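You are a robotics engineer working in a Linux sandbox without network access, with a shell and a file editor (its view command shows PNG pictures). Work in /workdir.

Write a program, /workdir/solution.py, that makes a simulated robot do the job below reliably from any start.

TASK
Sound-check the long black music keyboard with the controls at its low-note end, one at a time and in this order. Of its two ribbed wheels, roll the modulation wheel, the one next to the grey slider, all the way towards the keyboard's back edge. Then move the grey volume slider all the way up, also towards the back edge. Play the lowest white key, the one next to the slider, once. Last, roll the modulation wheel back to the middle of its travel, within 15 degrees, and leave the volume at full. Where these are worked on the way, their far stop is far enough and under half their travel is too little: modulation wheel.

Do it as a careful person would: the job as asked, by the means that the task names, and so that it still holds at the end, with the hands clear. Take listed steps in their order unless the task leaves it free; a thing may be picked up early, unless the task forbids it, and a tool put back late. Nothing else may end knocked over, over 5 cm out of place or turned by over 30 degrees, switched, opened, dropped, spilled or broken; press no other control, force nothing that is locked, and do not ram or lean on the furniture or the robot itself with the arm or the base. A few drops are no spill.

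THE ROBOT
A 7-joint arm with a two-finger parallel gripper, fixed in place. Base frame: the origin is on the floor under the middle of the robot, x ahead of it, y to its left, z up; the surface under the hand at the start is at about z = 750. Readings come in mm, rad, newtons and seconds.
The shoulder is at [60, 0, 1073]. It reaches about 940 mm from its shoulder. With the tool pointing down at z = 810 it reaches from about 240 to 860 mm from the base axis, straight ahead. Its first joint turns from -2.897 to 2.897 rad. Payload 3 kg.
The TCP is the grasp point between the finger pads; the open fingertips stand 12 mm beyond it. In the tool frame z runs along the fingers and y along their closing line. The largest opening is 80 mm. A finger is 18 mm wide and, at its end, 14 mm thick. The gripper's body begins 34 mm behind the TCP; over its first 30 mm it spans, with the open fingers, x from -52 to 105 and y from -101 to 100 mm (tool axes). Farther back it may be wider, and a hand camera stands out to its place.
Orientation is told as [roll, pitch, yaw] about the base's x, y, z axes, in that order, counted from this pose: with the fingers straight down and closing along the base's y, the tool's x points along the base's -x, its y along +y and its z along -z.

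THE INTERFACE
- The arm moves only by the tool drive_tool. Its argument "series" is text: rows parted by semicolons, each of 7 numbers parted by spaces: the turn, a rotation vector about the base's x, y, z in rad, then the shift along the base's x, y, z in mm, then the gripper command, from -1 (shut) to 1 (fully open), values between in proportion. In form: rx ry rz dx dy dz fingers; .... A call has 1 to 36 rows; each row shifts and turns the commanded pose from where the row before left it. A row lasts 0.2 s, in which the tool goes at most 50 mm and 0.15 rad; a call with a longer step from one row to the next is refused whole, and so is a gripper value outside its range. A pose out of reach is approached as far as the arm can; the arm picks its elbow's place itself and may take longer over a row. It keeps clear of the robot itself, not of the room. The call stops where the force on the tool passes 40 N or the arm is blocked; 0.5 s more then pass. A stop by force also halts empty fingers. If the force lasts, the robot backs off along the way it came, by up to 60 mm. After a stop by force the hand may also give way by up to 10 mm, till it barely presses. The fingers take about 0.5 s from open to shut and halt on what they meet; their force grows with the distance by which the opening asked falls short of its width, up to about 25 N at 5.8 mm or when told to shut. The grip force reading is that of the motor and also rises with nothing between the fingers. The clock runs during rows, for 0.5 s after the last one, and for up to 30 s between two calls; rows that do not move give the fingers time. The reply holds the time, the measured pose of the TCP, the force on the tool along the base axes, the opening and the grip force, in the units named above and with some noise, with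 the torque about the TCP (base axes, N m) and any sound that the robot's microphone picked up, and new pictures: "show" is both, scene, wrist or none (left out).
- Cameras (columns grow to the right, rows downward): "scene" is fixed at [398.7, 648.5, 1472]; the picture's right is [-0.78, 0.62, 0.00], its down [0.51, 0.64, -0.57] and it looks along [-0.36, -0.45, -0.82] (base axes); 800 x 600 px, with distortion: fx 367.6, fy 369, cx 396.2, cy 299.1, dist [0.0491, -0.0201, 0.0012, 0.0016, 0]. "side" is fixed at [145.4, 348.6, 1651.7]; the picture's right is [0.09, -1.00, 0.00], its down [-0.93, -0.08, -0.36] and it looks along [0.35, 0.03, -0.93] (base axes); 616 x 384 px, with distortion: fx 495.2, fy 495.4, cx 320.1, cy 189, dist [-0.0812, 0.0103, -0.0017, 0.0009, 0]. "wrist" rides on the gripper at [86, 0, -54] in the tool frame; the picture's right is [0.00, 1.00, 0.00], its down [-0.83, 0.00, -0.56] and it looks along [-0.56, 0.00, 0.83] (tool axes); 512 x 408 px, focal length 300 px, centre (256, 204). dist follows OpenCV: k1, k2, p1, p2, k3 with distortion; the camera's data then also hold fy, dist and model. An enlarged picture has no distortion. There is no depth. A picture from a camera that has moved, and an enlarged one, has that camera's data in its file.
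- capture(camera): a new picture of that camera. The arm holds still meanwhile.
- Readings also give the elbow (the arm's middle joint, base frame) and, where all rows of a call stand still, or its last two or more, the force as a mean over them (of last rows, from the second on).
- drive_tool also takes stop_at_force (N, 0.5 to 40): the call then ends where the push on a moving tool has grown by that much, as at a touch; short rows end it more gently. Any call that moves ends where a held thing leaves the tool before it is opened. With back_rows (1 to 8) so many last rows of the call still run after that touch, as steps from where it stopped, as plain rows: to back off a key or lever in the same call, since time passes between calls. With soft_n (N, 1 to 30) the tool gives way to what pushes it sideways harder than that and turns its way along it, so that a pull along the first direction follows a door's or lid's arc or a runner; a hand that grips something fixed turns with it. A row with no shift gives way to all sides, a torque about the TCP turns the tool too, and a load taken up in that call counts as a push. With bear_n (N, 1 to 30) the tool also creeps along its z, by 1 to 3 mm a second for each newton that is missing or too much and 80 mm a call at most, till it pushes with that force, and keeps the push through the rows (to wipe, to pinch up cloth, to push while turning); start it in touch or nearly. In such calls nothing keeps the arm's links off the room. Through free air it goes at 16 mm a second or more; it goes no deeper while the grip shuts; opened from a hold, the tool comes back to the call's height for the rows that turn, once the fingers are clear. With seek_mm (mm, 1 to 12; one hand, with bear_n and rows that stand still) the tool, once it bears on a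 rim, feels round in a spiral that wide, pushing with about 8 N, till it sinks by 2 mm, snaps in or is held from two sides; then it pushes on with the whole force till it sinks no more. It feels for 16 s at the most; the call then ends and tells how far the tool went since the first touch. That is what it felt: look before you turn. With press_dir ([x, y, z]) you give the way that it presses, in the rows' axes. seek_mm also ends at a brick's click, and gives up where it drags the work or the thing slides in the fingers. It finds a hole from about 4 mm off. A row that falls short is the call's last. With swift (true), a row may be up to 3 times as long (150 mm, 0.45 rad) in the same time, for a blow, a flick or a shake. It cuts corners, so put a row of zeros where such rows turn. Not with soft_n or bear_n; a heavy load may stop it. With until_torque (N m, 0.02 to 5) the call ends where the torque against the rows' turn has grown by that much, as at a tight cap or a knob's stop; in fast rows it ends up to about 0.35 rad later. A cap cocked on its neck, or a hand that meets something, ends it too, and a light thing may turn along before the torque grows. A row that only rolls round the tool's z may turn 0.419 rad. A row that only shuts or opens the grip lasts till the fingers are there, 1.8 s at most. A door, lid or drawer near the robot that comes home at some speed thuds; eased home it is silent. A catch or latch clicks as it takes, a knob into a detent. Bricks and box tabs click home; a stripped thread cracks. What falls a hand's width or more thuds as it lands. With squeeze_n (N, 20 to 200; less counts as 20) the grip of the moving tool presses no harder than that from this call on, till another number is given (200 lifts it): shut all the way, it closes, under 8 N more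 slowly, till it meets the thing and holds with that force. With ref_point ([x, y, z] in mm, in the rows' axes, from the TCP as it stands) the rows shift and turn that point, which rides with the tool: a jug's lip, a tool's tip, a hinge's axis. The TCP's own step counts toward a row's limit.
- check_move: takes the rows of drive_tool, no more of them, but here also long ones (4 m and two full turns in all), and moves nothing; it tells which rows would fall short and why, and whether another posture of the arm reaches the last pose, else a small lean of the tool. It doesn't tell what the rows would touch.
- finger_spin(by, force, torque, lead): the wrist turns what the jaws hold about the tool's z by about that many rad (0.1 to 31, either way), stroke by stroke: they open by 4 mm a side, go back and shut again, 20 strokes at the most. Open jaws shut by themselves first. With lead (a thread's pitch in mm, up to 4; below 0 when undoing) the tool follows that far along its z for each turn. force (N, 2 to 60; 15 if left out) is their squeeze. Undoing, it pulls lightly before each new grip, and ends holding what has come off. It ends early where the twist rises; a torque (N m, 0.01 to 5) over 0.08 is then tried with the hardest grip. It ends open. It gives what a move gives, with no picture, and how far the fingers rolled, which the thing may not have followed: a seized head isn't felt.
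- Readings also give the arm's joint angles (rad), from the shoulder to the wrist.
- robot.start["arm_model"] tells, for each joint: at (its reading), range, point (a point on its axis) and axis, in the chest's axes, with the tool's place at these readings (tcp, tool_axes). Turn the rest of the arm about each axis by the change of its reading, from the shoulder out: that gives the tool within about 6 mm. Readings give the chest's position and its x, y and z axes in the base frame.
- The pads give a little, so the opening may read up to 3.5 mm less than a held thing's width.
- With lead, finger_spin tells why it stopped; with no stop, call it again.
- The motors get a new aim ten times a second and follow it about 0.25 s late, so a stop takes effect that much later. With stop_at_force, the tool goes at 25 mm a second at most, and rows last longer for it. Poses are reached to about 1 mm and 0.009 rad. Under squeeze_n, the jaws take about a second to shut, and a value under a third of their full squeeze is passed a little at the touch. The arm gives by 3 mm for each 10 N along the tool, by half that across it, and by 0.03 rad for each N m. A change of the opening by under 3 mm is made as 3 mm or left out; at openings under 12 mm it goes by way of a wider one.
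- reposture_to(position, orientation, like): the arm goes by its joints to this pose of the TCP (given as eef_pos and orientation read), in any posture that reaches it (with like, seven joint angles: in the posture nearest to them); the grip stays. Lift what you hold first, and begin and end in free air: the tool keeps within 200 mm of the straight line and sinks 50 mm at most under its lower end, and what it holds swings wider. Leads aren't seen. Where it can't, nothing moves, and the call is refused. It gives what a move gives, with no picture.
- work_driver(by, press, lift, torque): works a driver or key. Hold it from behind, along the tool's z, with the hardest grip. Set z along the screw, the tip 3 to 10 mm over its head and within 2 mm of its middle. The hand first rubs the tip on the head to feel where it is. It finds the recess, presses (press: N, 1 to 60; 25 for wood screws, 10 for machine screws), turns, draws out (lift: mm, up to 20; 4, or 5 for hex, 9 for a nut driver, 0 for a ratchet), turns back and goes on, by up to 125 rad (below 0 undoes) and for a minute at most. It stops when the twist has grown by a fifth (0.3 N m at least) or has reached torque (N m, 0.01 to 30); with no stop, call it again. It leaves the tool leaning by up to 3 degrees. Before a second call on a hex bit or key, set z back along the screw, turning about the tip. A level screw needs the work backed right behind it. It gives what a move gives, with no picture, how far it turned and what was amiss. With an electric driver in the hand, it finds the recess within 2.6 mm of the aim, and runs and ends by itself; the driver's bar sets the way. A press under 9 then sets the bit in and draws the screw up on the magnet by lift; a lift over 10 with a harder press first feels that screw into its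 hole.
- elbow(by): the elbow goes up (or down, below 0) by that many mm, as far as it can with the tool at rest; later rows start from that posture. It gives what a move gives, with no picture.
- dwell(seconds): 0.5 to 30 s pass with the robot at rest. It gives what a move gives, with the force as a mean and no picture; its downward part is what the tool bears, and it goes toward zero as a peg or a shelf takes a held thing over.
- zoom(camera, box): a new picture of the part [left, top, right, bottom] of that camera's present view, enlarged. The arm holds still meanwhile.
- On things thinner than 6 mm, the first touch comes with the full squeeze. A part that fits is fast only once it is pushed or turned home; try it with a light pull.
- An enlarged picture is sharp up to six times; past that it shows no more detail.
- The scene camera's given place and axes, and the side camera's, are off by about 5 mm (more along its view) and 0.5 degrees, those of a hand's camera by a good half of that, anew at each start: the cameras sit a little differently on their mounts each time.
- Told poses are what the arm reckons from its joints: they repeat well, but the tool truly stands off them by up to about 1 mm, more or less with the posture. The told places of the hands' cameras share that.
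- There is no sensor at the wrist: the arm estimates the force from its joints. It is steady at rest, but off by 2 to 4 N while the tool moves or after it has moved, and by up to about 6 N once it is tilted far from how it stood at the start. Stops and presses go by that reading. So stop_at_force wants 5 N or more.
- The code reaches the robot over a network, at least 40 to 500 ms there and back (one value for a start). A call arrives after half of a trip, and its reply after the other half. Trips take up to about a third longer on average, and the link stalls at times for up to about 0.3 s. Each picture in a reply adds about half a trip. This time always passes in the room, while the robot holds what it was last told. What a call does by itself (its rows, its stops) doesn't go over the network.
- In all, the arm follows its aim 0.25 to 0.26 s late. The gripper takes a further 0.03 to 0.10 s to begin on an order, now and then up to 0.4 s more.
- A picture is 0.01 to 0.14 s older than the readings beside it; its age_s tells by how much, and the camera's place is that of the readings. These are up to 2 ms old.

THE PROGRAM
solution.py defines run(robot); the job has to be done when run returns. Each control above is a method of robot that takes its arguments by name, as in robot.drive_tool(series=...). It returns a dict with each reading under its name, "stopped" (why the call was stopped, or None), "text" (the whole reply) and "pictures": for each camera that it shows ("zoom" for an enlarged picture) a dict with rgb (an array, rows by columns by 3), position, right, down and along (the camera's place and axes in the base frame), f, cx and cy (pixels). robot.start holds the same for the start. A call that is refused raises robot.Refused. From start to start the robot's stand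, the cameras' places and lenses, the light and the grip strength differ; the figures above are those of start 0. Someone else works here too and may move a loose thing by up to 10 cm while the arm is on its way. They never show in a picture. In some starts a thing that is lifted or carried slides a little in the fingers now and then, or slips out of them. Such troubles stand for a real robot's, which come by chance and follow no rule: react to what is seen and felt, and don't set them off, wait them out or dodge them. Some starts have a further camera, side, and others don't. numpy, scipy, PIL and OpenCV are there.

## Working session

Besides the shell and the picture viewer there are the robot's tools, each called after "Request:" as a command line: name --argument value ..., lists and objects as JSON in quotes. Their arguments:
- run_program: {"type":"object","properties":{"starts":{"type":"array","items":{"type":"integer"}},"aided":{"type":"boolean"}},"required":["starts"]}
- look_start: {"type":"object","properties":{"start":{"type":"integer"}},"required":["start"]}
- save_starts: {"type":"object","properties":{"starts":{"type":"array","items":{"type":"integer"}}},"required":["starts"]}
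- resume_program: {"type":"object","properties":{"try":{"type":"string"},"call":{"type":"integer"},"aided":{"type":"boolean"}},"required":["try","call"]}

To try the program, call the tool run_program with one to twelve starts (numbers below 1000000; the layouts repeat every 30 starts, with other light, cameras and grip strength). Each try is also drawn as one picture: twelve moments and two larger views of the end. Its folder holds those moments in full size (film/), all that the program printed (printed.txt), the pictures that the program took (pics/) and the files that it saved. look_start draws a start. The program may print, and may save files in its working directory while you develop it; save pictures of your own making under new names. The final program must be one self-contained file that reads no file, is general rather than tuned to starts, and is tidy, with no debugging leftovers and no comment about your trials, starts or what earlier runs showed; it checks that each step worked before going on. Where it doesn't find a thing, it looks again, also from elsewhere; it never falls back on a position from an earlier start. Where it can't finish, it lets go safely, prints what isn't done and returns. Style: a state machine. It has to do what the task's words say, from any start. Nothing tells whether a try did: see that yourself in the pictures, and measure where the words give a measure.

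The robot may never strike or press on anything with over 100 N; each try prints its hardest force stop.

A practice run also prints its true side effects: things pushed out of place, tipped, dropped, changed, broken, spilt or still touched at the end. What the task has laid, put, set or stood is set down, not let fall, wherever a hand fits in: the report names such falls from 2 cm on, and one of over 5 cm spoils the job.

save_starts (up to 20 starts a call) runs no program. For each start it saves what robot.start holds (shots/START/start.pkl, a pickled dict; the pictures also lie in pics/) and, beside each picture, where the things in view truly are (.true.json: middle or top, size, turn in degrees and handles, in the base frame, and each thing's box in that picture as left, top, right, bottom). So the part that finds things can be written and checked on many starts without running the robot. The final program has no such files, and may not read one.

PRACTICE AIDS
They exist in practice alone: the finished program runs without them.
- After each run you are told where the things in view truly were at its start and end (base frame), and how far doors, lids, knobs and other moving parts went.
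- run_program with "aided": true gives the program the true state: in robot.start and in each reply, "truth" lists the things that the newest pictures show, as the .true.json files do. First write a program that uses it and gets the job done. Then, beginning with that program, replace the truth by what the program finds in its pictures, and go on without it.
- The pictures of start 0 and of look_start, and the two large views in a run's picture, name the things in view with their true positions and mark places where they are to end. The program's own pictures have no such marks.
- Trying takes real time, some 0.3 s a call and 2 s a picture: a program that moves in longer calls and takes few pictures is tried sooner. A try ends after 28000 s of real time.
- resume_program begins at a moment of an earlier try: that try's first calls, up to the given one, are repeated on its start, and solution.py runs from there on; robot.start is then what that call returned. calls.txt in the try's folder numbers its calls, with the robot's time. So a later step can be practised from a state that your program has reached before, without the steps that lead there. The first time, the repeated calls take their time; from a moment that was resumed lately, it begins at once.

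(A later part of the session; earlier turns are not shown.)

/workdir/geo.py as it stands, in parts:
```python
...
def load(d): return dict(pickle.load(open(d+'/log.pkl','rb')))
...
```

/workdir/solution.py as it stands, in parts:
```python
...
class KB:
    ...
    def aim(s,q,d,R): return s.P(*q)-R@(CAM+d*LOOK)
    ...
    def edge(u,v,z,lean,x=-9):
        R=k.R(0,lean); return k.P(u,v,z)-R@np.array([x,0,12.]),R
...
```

View /workdir/v/a.png

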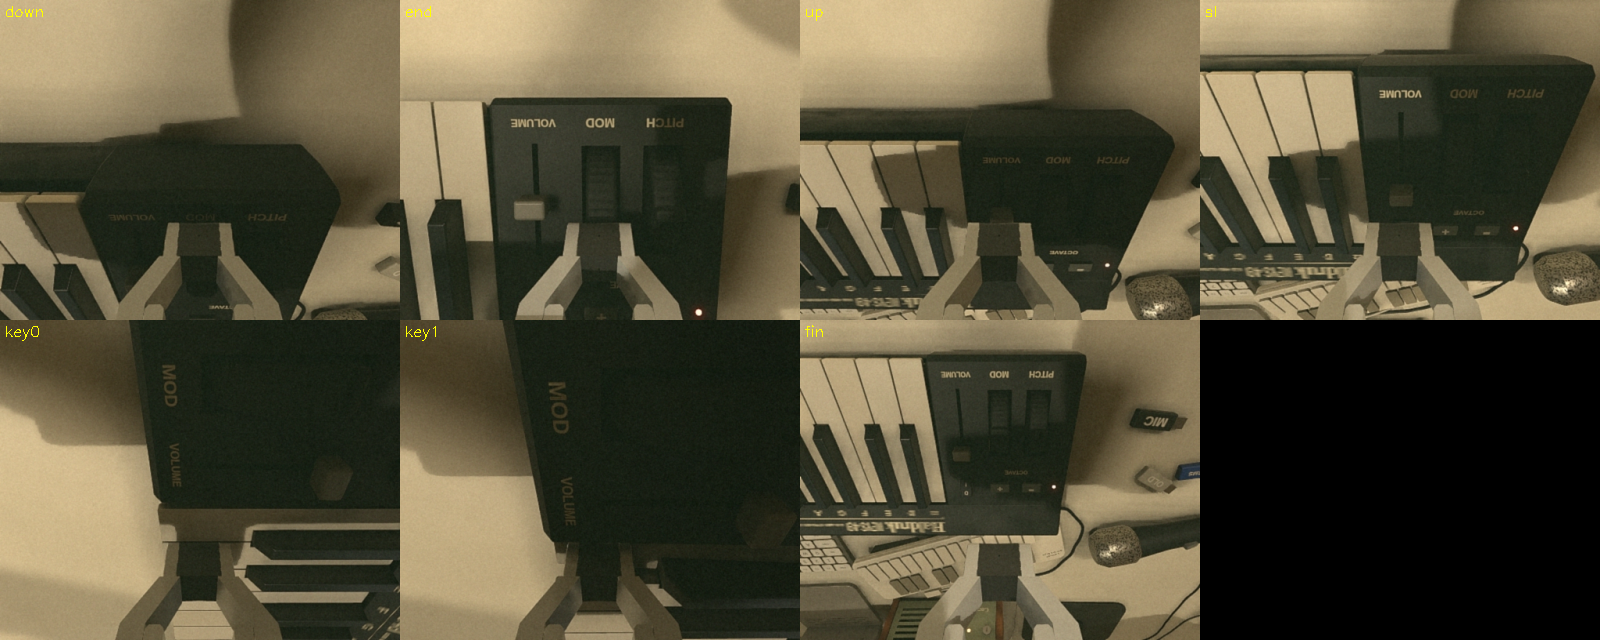

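```bash
cd /workdir; mkdir -p src; cat > src/1_head.py <<'E'
"""Sound-check of the long black music keyboard, written as a state machine.

The keyboard is found by its pattern of keys, then measured with the wrist camera. Each control is
worked with the shut fingertips, and checked by touch, sound or sight before the next one.

Keyboard frame (mm): the origin is the hub of the modulation wheel, u runs along the keys towards
the high notes, v towards the back edge, z up. Wheel angles are in degrees from the middle of the
travel, positive towards the back edge.
"""
import cv2
import numpy as np
from scipy.ndimage import gaussian_filter1d, map_coordinates
from scipy.optimize import least_squares
from scipy.spatial.transform import Rotation

# The instrument's dimensions, in the keyboard frame.
HUB_OVER_DESK = 40.0
CASE_LEFT, CASE_FRONT, CASE_BACK = -60.0, -50.0, 124.0
KEY_TOP, KEY_PITCH, KEYS_LEFT, KEYS_BACK = 15.0, 23.95, 54.9, 81.4
KEY_TRAVEL = 7.8
SHARPS, SHARP_WIDTH, SHARP_FRONT = (76.6, 105.0, 147.2, 174.6, 202.0), 12.5, -1.8
WHEEL_RADIUS, WHEEL_WIDTH, WHEEL_STOP = 27.7, 12.0, 40.0
RIDGE_TOP, RIDGE_WIDTH, RIDGE_THICKNESS = 31.2, 14.0, 5.5
SLIDER_U, SLIDER_LOW, SLIDER_FULL = 31.9, -23.2, 20.8
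CAP_TOP, CAP_WIDTH, CAP_LENGTH = 28.3, 14.0, 9.0

# The robot.
DESK_HEIGHT = 750.0
REACH = 950.0
TOOL_DOWN = np.diag([-1.0, 1.0, -1.0])
TIP_BEYOND_TCP, FINGER_WIDTH = 12.0, 18.0
CAMERA_ON_TOOL = np.array([86.0, 0.0, -54.0])
FINGER_ROWS = 0.67  # the fingers hide the wrist picture below this share of its height
SHUT = -1.0
UP = np.array([0.0, 0.0, 1.0])


class Trouble(Exception):
    """A step did not go as planned, so the keyboard has to be looked at afresh."""


def rotation(vector):
    return Rotation.from_rotvec(vector).as_matrix()


def points(u, v, z):
    return np.stack(np.broadcast_arrays(u, v, z), axis=-1).astype(float)


class Frame:
    """A level frame whose v axis points along the given heading in the base frame."""

    def __init__(self, origin, heading):
        self.origin, self.heading = np.array(origin, float), float(heading)
        self.axes = rotation(UP * (heading - np.pi / 2))

    def to_base(self, local):
        return self.origin + np.asarray(local, float) @ self.axes.T

    def to_local(self, base):
        return (np.asarray(base, float) - self.origin) @ self.axes

    def tool_axes(self, turn=0.0, lean=0.0, tilt=0.0):
        """Fingers down, camera at the front; then turned, and leaning along v and u (degrees)."""
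        leaning = rotation(np.radians([-lean, tilt, 0.0]))
        return self.axes @ leaning @ rotation(UP * np.radians(90.0 + turn)) @ TOOL_DOWN


class View:
    """A picture and its camera. A mount is a small turn and shift that corrects the camera."""

    def __init__(self, picture, mount=None, has_fingers=False):
        self.grey = picture["rgb"].astype(np.float32).mean(axis=2)
        self.focal = np.array([picture["f"], picture.get("fy", picture["f"])], float)
        self.centre = np.array([picture["cx"], picture["cy"]], float)
        self.distortion = picture.get("dist")
        self.told_position = np.array(picture["position"], float)
        self.told_axes = np.column_stack([picture[name] for name in ("right", "down", "along")])
        height, width = self.grey.shape
        self.limit = np.array([width - 1.0, height * FINGER_ROWS if has_fingers else height - 1.0])
        self.remount(np.zeros(6) if mount is None else mount)

    def remount(self, mount):
        self.axes = self.told_axes @ rotation(mount[:3])
        self.position = self.told_position + self.told_axes @ mount[3:]

    def rays(self, base):
        return (base - self.position) @ self.axes

    def project(self, base):
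        """The pixels of base-frame points, and whether each lies in the picture."""
        rays = self.rays(base)
        flat = rays[..., :2] / np.maximum(rays[..., 2:], 1e-3)
        ahead = (rays[..., 2] > 1.0) & (np.abs(flat).max(axis=-1) < 1.5)
        if self.distortion is not None:
            k1, k2, p1, p2, k3 = self.distortion
            x, y = np.moveaxis(np.clip(flat, -1.5, 1.5), -1, 0)
            r2 = x * x + y * y
            radial = 1 + r2 * (k1 + r2 * (k2 + r2 * k3))
            flat = np.stack([x * radial + 2 * p1 * x * y + p2 * (r2 + 2 * x * x),
                             y * radial + 2 * p2 * x * y + p1 * (r2 + 2 * y * y)], axis=-1)
        pixels = flat * self.focal + self.centre
        return pixels, ahead & ((pixels >= 1.0) & (pixels <= self.limit)).all(axis=-1)

    def sample(self, base):
        """The brightness at base-frame points, and whether each lies in the picture."""
        pixels, seen = self.project(base)
        places = [pixels[..., 1] - 0.5, pixels[..., 0] - 0.5]
        return map_coordinates(self.grey, places, order=1, mode="nearest"), seen


E
cat > src/2_find.py <<'E'
# ---- Finding the keyboard by its pattern

def key_pattern(cell, length):
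    """The low-note end from above, 1 on white keys and 0 elsewhere; rows run along v."""
    u, v = np.meshgrid(np.arange(CASE_LEFT, length), np.arange(CASE_FRONT, CASE_BACK))
    white = (u > KEYS_LEFT) & (v < KEYS_BACK)
    in_octave = (u - KEYS_LEFT) % (7 * KEY_PITCH) + KEYS_LEFT
    for sharp in SHARPS:
        white &= (np.abs(in_octave - sharp) > SHARP_WIDTH / 2) | (v < SHARP_FRONT)
    return cv2.resize(white.astype(np.float32), None, fx=1 / cell, fy=1 / cell,
                      interpolation=cv2.INTER_AREA)


def correlate_visible(plan, seen, pattern):
    """Normalised correlation over what is seen; it fades where much of the pattern is unseen."""
    def total(image, kernel):
        return cv2.matchTemplate(image, kernel, cv2.TM_CCORR)

    ones = np.ones_like(pattern)
    count = np.maximum(total(seen, ones), 1.0)
    plan_mean, pattern_mean = total(plan * seen, ones) / count, total(seen, pattern) / count
    plan_spread = total(plan * plan * seen, ones) / count - plan_mean ** 2
    pattern_spread = total(seen, pattern * pattern) / count - pattern_mean ** 2
    shared = total(plan * seen, pattern) / count - plan_mean * pattern_mean
    score = shared / np.sqrt((np.maximum(plan_spread, 0) + 0.02) * np.maximum(pattern_spread, 0.1))
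    return score * np.minimum(1.0, count / (0.8 * pattern.size))


def match_pattern(view, centre, radius, headings, cell, length):
    """The best (score, frame) for the keyboard around centre, which also gives the hub's height."""
    size = 2 * int((radius + length) / cell)
    steps = (np.arange(2 * size) + 0.5 - size) * cell / 2
    grey, seen = view.sample(centre + points(steps[None, :], steps[:, None], KEY_TOP))
    plan = cv2.resize(np.dstack([np.log((grey + 20.0) / 100.0), seen]).astype(np.float32),
                      (size, size), interpolation=cv2.INTER_AREA)
    pattern = key_pattern(cell, length)
    best = (0.0, None)
    for heading in headings:
        turn = cv2.getRotationMatrix2D(((size - 1) / 2,) * 2, np.degrees(heading) - 90.0, 1.0)
        brightness, seen = cv2.split(cv2.warpAffine(plan, turn, (size, size)))
        scores = correlate_visible(brightness, (seen > 0.99).astype(np.float32), pattern)
        _, score, _, (column, row) = cv2.minMaxLoc(scores)
        if score > best[0]:
            hub = [(column - size / 2) * cell - CASE_LEFT, (row - size / 2) * cell - CASE_FRONT, 0]
            best = (score, Frame(Frame(centre, heading).to_base(hub), heading))
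    return best


def search_desk(view):
    """The best (score, frame) for the keyboard anywhere within reach, turned any way."""
    centre = UP * (DESK_HEIGHT + HUB_OVER_DESK)
    score, frame = match_pattern(view, centre, REACH, np.radians(np.arange(0, 360, 6)), 8, 320)
    if frame is None:
        return score, frame
    headings = frame.heading + np.radians(np.arange(-8, 9))
    return match_pattern(view, frame.origin, 40.0, headings, 3, 320)


E
cat > test_coarse.py <<'E'
import pickle,json,glob,time,sys
exec(open('src/1_head.py').read()+open('src/2_find.py').read())
for s in sorted(int(x.split('/')[1]) for x in glob.glob('shots/*')):
    d=pickle.load(open(f'shots/{s}/start.pkl','rb'))
    T={}
    for f in glob.glob(f'shots/{s}/pics/*.true.json'):
        for x in json.load(open(f))['things']: T[x['name']]=x
    O=np.array(T['modulation wheel']['pivot']); out=f'{s:3d}'; t=time.time()
    for c,p in d['pictures'].items():
        sc,fr=search_desk(View(p,has_fingers=c=='wrist'))
        out+=f' | {c} {sc:.2f} d={np.linalg.norm(fr.origin-O):5.0f} a={np.degrees(fr.heading)-46.2:5.0f}'
    print(out,round(time.time()-t,1),flush=True)
E
python3 test_coarse.py
```

```text
  0 | scene 0.85 d=    2 a=   -1 | wrist 0.61 d=  448 a=  144 | side 0.85 d=    2 a=   -0 2.7
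  1 | scene 0.82 d=    4 a=   -0 | wrist 0.56 d=  283 a=  177 | side 0.87 d=    6 a=   -0 2.1
  2 | scene 0.87 d=   27 a=    1 | wrist 0.59 d=   36 a=  -29 | side 0.88 d=    6 a=    1 2.0
  3 | scene 0.87 d=   21 a=    1 | wrist 0.53 d=  401 a=  140 | side 0.87 d=    5 a=    1 2.0
  4 | scene 0.88 d=   13 a=    2 | wrist 0.60 d=  292 a=  176 | side 0.86 d=    3 a=   -0 2.2
  5 | scene 0.84 d=    6 a=   -0 | wrist 0.54 d=  647 a=  134 | side 0.89 d=    3 a=    1 2.6
  6 | scene 0.77 d=   22 a=   -1 | wrist 0.55 d=   92 a=  -42 | side 0.88 d=    1 a=   -0 2.8
  7 | scene 0.89 d=    2 a=    1 | wrist 0.59 d=  514 a=  178 | side 0.69 d=  426 a=  143 2.9
  8 | scene 0.78 d=    2 a=    1 | wrist 0.61 d=  665 a=  176 | side 0.88 d=    7 a=    1 3.0
  9 | scene 0.78 d=   15 a=   -0 | wrist 0.60 d=  667 a=  177 | side 0.88 d=    4 a=    1 2.8
 10 | scene 0.84 d=   28 a=    1 | wrist 0.41 d=  318 a=  -42 | side 0.85 d=    2 a=   -0 2.7
 11 | scene 0.90 d=   15 a=    1 | wrist 0.59 d=   33 a=  -25 | side 0.88 d=    3 a=   -0 2.9
 12 | scene 0.83 d=    3 a=   -0 | wrist 0.57 d=    3 a=    1 | side 0.81 d=    5 a=   -0 3.1
 13 | scene 0.82 d=   18 a=   -0 | wrist 0.41 d=  351 a=  -35 | side 0.86 d=    5 a=    1 3.1
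 14 | scene 0.86 d=   17 a=    1 | wrist 0.58 d=  288 a=  177 | side 0.88 d=    8 a=   -0 3.1
 15 | scene 0.88 d=   15 a=   -1 | wrist 0.56 d=  553 a=  132 | side 0.88 d=    0 a=   -0 2.7
 16 | scene 0.84 d=    5 a=    1 | wrist 0.58 d=   56 a=  -42 | side 0.88 d=    4 a=   -0 2.5
 17 | scene 0.88 d=   10 a=    1 | wrist 0.55 d=   71 a=  -40 | side 0.77 d=    3 a=   -1 3.0
 18 | scene 0.78 d=   13 a=   -0 | wrist 0.59 d=  504 a=  149 | side 0.89 d=    3 a=   -0 3.0
 19 | scene 0.88 d=   12 a=   -0 | wrist 0.43 d=  253 a=  -54 | side 0.88 d=    7 a=    1 2.9
```

```bash
cd /workdir; cat > src/3_fit.py <<'E'
# ---- Measuring the keyboard by the edges of its white keys

def key_edges():
    """Marks on the white keys' top: (kind, place, the axis that crosses the mark)."""
    marks = [("gap", (KEYS_LEFT + key * KEY_PITCH, v), 0)
             for key in range(1, 8) for v in (-41, -32, -23, -14)]
    marks += [("start", (KEYS_LEFT + 0.5, v), 0) for v in (-41, -28, -15, 10, 35, 60)]
    marks += [("end", (u + side, SHARP_FRONT), 1) for u in SHARPS for side in (-3, 3)]
    marks += [("end", (u, KEYS_BACK), 1) for u in (62.0, 90.8, 119.0, 134.0, 161.0, 188.5)]
    return [(kind, np.array([*place, KEY_TOP]), axis) for kind, place, axis in marks]


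def in_sight(kind, place, eye):
    """Whether a mark is clear of the black keys and the case, seen from eye."""
    sideways, behind = (eye - place)[:2] / (eye - place)[2]
    if kind == "start":
        return sideways > -0.5 and (place[1] < 0 or sideways < 0.6)
    if kind == "gap":
        return abs(sideways) < 1.0 and behind < 0.8
    return behind < 0.1 and abs(sideways) < (0.35 if place[1] > 0 else 1.0)


def find_edges(view, frame, span):
    """Looks for each mark within span mm: the (place, axis, ray) found, and how many were due."""
    step, flank = 0.1, 16
    across = np.arange(-span - flank * step, span + (flank + 0.5) * step, step)
    eye = frame.to_local(view.position)
    found, due = [], 0
    for kind, place, axis in key_edges():
        patch = np.tile(place, (len(across), 9, 1))
        patch[..., axis] += across[:, None]
        patch[..., 1 - axis] += np.linspace(-1, 1, 9) * (3.0 if axis == 0 else 1.5)
        grey, seen = view.sample(frame.to_base(patch))
        if not (seen.all() and in_sight(kind, place, eye)):
            continue
        due += 1
        profile = gaussian_filter1d(grey.mean(axis=1), 3) + 5.0
        before, middle, after = profile[:-2 * flank], profile[flank:-flank], profile[2 * flank:]
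        if kind == "gap":
            contrast = np.minimum(before, after) / middle
            index = np.argmax(contrast)
            clear = contrast[index] > 1.08
        else:
            sign = 1 if kind == "start" else -1
            index = np.argmax(sign * np.gradient(profile)[flank:-flank])
            clear = (after[index] / before[index]) ** sign > 1.3
        if clear:
            found.append((place, axis, view.rays(frame.to_base(patch[flank + index, 4]))))
    return found, due


def edge_errors(view, frame, found):
    """How far, in mm, each edge that was found lies from its mark."""
    if not found:
        return np.zeros(0)
    places, axes, rays = (np.array(part) for part in zip(*found))
    eye, rays = frame.to_local(view.position), rays @ view.axes.T @ frame.axes
    hits = eye + rays * ((KEY_TOP - eye[2]) / rays[:, 2:])
    return (hits - places)[np.arange(len(axes)), axes]


def fit_keyboard(views, frame, mount, height_slack=0.01, calibrate=False, spans=(6.0, 3.0, 1.5)):
    """Fits the keyboard's frame to the edges and, to calibrate, the camera's mount as well."""
    first = np.r_[frame.origin, frame.heading, mount]
    slack = np.r_[20.0, 20.0, height_slack, 0.03, np.repeat([0.006, 3.0], 3)]
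    if not calibrate:
        slack[4:] *= 1e-3

    def apply(change):
        values = first + change * slack
        for view in views:
            view.remount(values[4:])
        return Frame(values[:3], values[3]), values[4:]

    def errors(change, sightings):
        trial = apply(change)[0]
        misses = [edge_errors(view, trial, found) for view, found in zip(views, sightings)]
        return np.concatenate([np.concatenate(misses) / 0.3, change])

    change = np.zeros(len(first))
    for span in spans:
        frame = apply(change)[0]
        sightings = [find_edges(view, frame, span)[0] for view in views]
        change = least_squares(errors, change, loss="soft_l1", diff_step=None, args=(sightings,)).x
    return apply(change)


def keys_agree(view, frame):
    """Whether the picture shows the key edges where the frame puts them."""
    found, due = find_edges(view, frame, 1.5)
    errors = edge_errors(view, frame, found)
    close = [(place, axis) for (place, axis, _), error in zip(found, errors) if abs(error) < 0.8]
    first_key = any(place[0] < KEYS_LEFT + 1.0 for place, _ in close)
    crosswise = sum(axis for _, axis in close) >= 2
    return first_key and crosswise and len(close) >= max(8, 0.7 * due)


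E
cat > src/5_arm.py <<'E'
# ---- The arm

class Arm:
    """Drives the tool through absolute poses, with the fingers shut."""

    def __init__(self, robot):
        self.robot = robot
        self.reading = robot.start
        self.aim = self.pose

    @property
    def pose(self):
        turn = Rotation.from_euler("xyz", self.reading["orientation"]).as_matrix()
        return np.array(self.reading["eef_pos"], float), turn @ TOOL_DOWN

    @property
    def force(self):
        return np.array(self.reading["force"], float)

    def follow(self, poses, stride=40.0, **options):
        """Goes straight from pose to pose, stride mm a row at most, and comes to rest."""
        rows = []
        for position, axes in poses:
            shift = position - self.aim[0]
            turn = Rotation.from_matrix(axes @ self.aim[1].T).as_rotvec()
            count = int(max(np.linalg.norm(shift) / stride, np.linalg.norm(turn) / 0.12)) + 1
            rows += [np.r_[turn / count, shift / count, SHUT]] * count
            self.aim = position, axes
        rows.append(np.r_[np.zeros(6), SHUT])
        for first in range(0, len(rows), 36):
            series = "; ".join(" ".join(f"{x:.5f}" for x in row) for row in rows[first:first + 36])
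            try:
                self.reading = self.robot.drive_tool(series=series, **options)
            except self.robot.Refused as refusal:
                self.aim = self.pose
                raise Trouble(f"a move was refused ({refusal})") from refusal
            if self.reading["stopped"]:
                self.aim = self.pose
                raise Trouble(f"a move was stopped ({self.reading['stopped']})")

    def move(self, pose, tolerance=1.5, **options):
        """Goes to a pose in free air and makes sure that the tool has arrived."""
        for _ in range(3):
            self.follow([pose], **options)
            if np.linalg.norm(self.pose[0] - pose[0]) <= tolerance:
                return
            self.aim = self.pose
        raise Trouble("the arm does not reach its place")

    def heard(self):
        return "heard:" in self.reading["text"]


E
cat > src/dev_collect.py <<'E'
import pickle
def tr(r,name):
    for t in r.get('truth',[]):
        if t['name']==name: return t
def camera_pose(frame,eye,**angles):
    axes=frame.tool_axes(**angles)
    return frame.to_base(eye)-axes@CAMERA_ON_TOOL,axes
def tip_pose(frame,place,lean=0,side=0,turn=0):
    axes=frame.tool_axes(turn,lean)
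    return frame.to_base(place)-axes@np.array([-side*9,0,12.]),axes
def run(robot):
    np.set_printoptions(precision=2,suppress=True)
    log=[]
    def keep(n,r,**k):
        log.append((n,dict(r,**k)))
    arm=Arm(robot)
    sc,fr=max((search_desk(View(p,has_fingers=c=='wrist')) for c,p in robot.start['pictures'].items()),key=lambda x:x[0])
    arm.move(camera_pose(fr,(50,-90,270)),show='wrist',tolerance=5); keep('over',arm.reading)
    T=tr(arm.reading,'modulation wheel'); O=np.array(T['pivot'])
    v=View(arm.reading['pictures']['wrist'],has_fingers=True)
    sc2,fr=match_pattern(v,fr.origin,130,fr.heading+np.radians(np.arange(-10,11,2)),2,220)
    print('coarse',round(sc,2),round(sc2,2),fr.origin-O)
    mount=np.zeros(6)
    fr,mount=fit_keyboard([v],fr,mount,height_slack=10); print('single',fr.origin-O,keys_agree(v,fr))
    views=[v]
    for i,(eye,ang) in enumerate([((90,-10,190),dict(lean=20)),((90,-130,170),dict(lean=-15)),((170,-20,190),dict(turn=90)),((60,-40,190),dict(turn=-60)),((70,-60,150),dict())]):
        arm.move(camera_pose(fr,eye,**ang),show='wrist',tolerance=5); keep(f'cal{i}',arm.reading)
        views.append(View(arm.reading['pictures']['wrist'],has_fingers=True))
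    fr,mount=fit_keyboard(views,fr,mount,height_slack=10,calibrate=True)
    print('cal',fr.origin-O,np.degrees(fr.heading),np.degrees(mount[:3]),mount[3:],[keys_agree(v,fr) for v in views])
    def zoom(cam,view,half):
        c=view.project(fr.to_base((0,0,22)))[0]; h=max(half*view.focal[0]/view.rays(fr.to_base((0,0,22)))[2],view.grey.shape[1]/12)
        a=view.grey.shape[0]/view.grey.shape[1]
        return robot.zoom(camera=cam,box=[int(c[0]-h),int(c[1]-h*a),int(c[0]+h),int(c[1]+h*a)])
    def look(tag):
        for n,eye,ang in [('A',(0,-60,250),{}),('B',(-120,0,200),dict(turn=-90)),('C',(120,0,200),dict(turn=90)),('D',(-70,-90,200),dict(turn=-40)),('E',(40,-20,200),dict(lean=20))]:
            arm.move(camera_pose(fr,eye,**ang),show='wrist' if n=='A' else 'none',tolerance=5)
            if n=='A': ang_=tr(arm.reading,'modulation wheel')['now']; sl=tr(arm.reading,'volume slider')['now']; p0=arm.reading['pictures']['wrist']; keep(tag+'_full',arm.reading,angle=ang_,slider=sl,frame=(fr.origin,fr.heading),mount=mount)
            p,R=arm.pose; pp=dict(p0,position=p+R@CAMERA_ON_TOOL,right=R@[0,1,0],down=R@[-.8277,0,-.5611],along=R@[-.5611,0,.8277])
            keep(tag+'_'+n,zoom('wrist',View(pp,mount),45),angle=ang_,slider=sl,frame=(fr.origin,fr.heading),mount=mount)
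        print(tag,ang_)
    def arc(t,side): 
        a=np.radians(t); return tip_pose(fr,(0,28.3*np.sin(a),28.3*np.cos(a)),np.clip(t,0,22) if side>0 else 0,side)
    def roll(t1,side):
        arm.move(tip_pose(fr,(0,-28*side,50),0,side)); arm.follow([tip_pose(fr,(0,-28*side,20),0,side)],stride=6)
        arm.follow([arc(t,side) for t in np.linspace(-45*side,t1,16)],stride=3)
        p,R=arm.aim; arm.follow([(p+fr.axes@[0,-2*side,3],R),(p+fr.axes@[0,-2*side,40],R)],stride=15)
    rng=np.random.default_rng(int(robot.start['eef_pos'][0]*10)%1000)
    look('s0'); roll(rng.uniform(-30,25),1); look('s1'); roll(35,1); look('s2')
    arm.move(tip_pose(fr,(SLIDER_U,-15,50),0,1)); arm.follow([tip_pose(fr,(SLIDER_U,-15,21),0,1),tip_pose(fr,(SLIDER_U,rng.uniform(10,16),21.5),0,1)],stride=5)
    arm.follow([tip_pose(fr,(SLIDER_U,8,50),0,1)],stride=10)
    roll(5.5+rng.uniform(-6,6),-1); look('s3')
    pickle.dump(log,open('log.pkl','wb'))
E
cat src/1_head.py src/2_find.py src/3_fit.py src/5_arm.py src/dev_collect.py > solution.py
cat > test_fit0.py <<'E'
exec(open('src/1_head.py').read()+open('src/2_find.py').read()+open('src/3_fit.py').read())
import pickle,time
np.set_printoptions(precision=2,suppress=True)
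L=dict(pickle.load(open('runs/003_start0/log.pkl','rb')))
views=[View(L[f'v{i}']['pictures']['wrist'],has_fingers=True) for i in range(12)]
t=time.time()
fr,m=fit_keyboard(views,Frame([462,465,792],0.8),np.zeros(6),10,True)
print(fr.origin,np.degrees(fr.heading),np.degrees(m[:3]),m[3:],time.time()-t)
for v in views:
    f,d=find_edges(v,fr,1.5); e=edge_errors(v,fr,f)
    print(keys_agree(v,fr),len(f),d,np.round([x for x,(p,a,_) in zip(e,f) if p[0]<56],2),np.round(np.sqrt(np.mean(e**2)),2) if len(e) else '')
E
python3 test_fit0.py
```

```text
[460.34 466.93 789.63] 46.235690978061704 [-0.37 -0.2   0.19] [ 0.74  1.03 -2.51] 0.43459558486938477
True 42 42 [ 0.24  0.24  0.45  0.45  0.15 -0.04] 0.23
True 39 39 [ 0.08  0.18 -0.02  0.08  0.48] 0.12
True 29 29 [-0.2 -0.3 -0.2 -0.2 -0.3 -0.4] 0.25
True 39 39 [-0.1  -0.09 -0.19 -0.09 -0.09 -0.09] 0.08
True 28 29 [ 0.   -0.   -0.   -0.   -0.   -0.11] 0.3
False 16 16 [] 0.18
False 6 6 [] 0.11
True 13 13 [ 0.08  0.18  0.38 -0.02  0.28 -0.12] 0.16
False 0 0 [] 
True 32 32 [0.1 0.1 0.1 0.  0.  0.1] 0.07
False 16 16 [] 0.16
True 25 25 [0.03 0.03 0.13 0.03 0.13] 0.06
```

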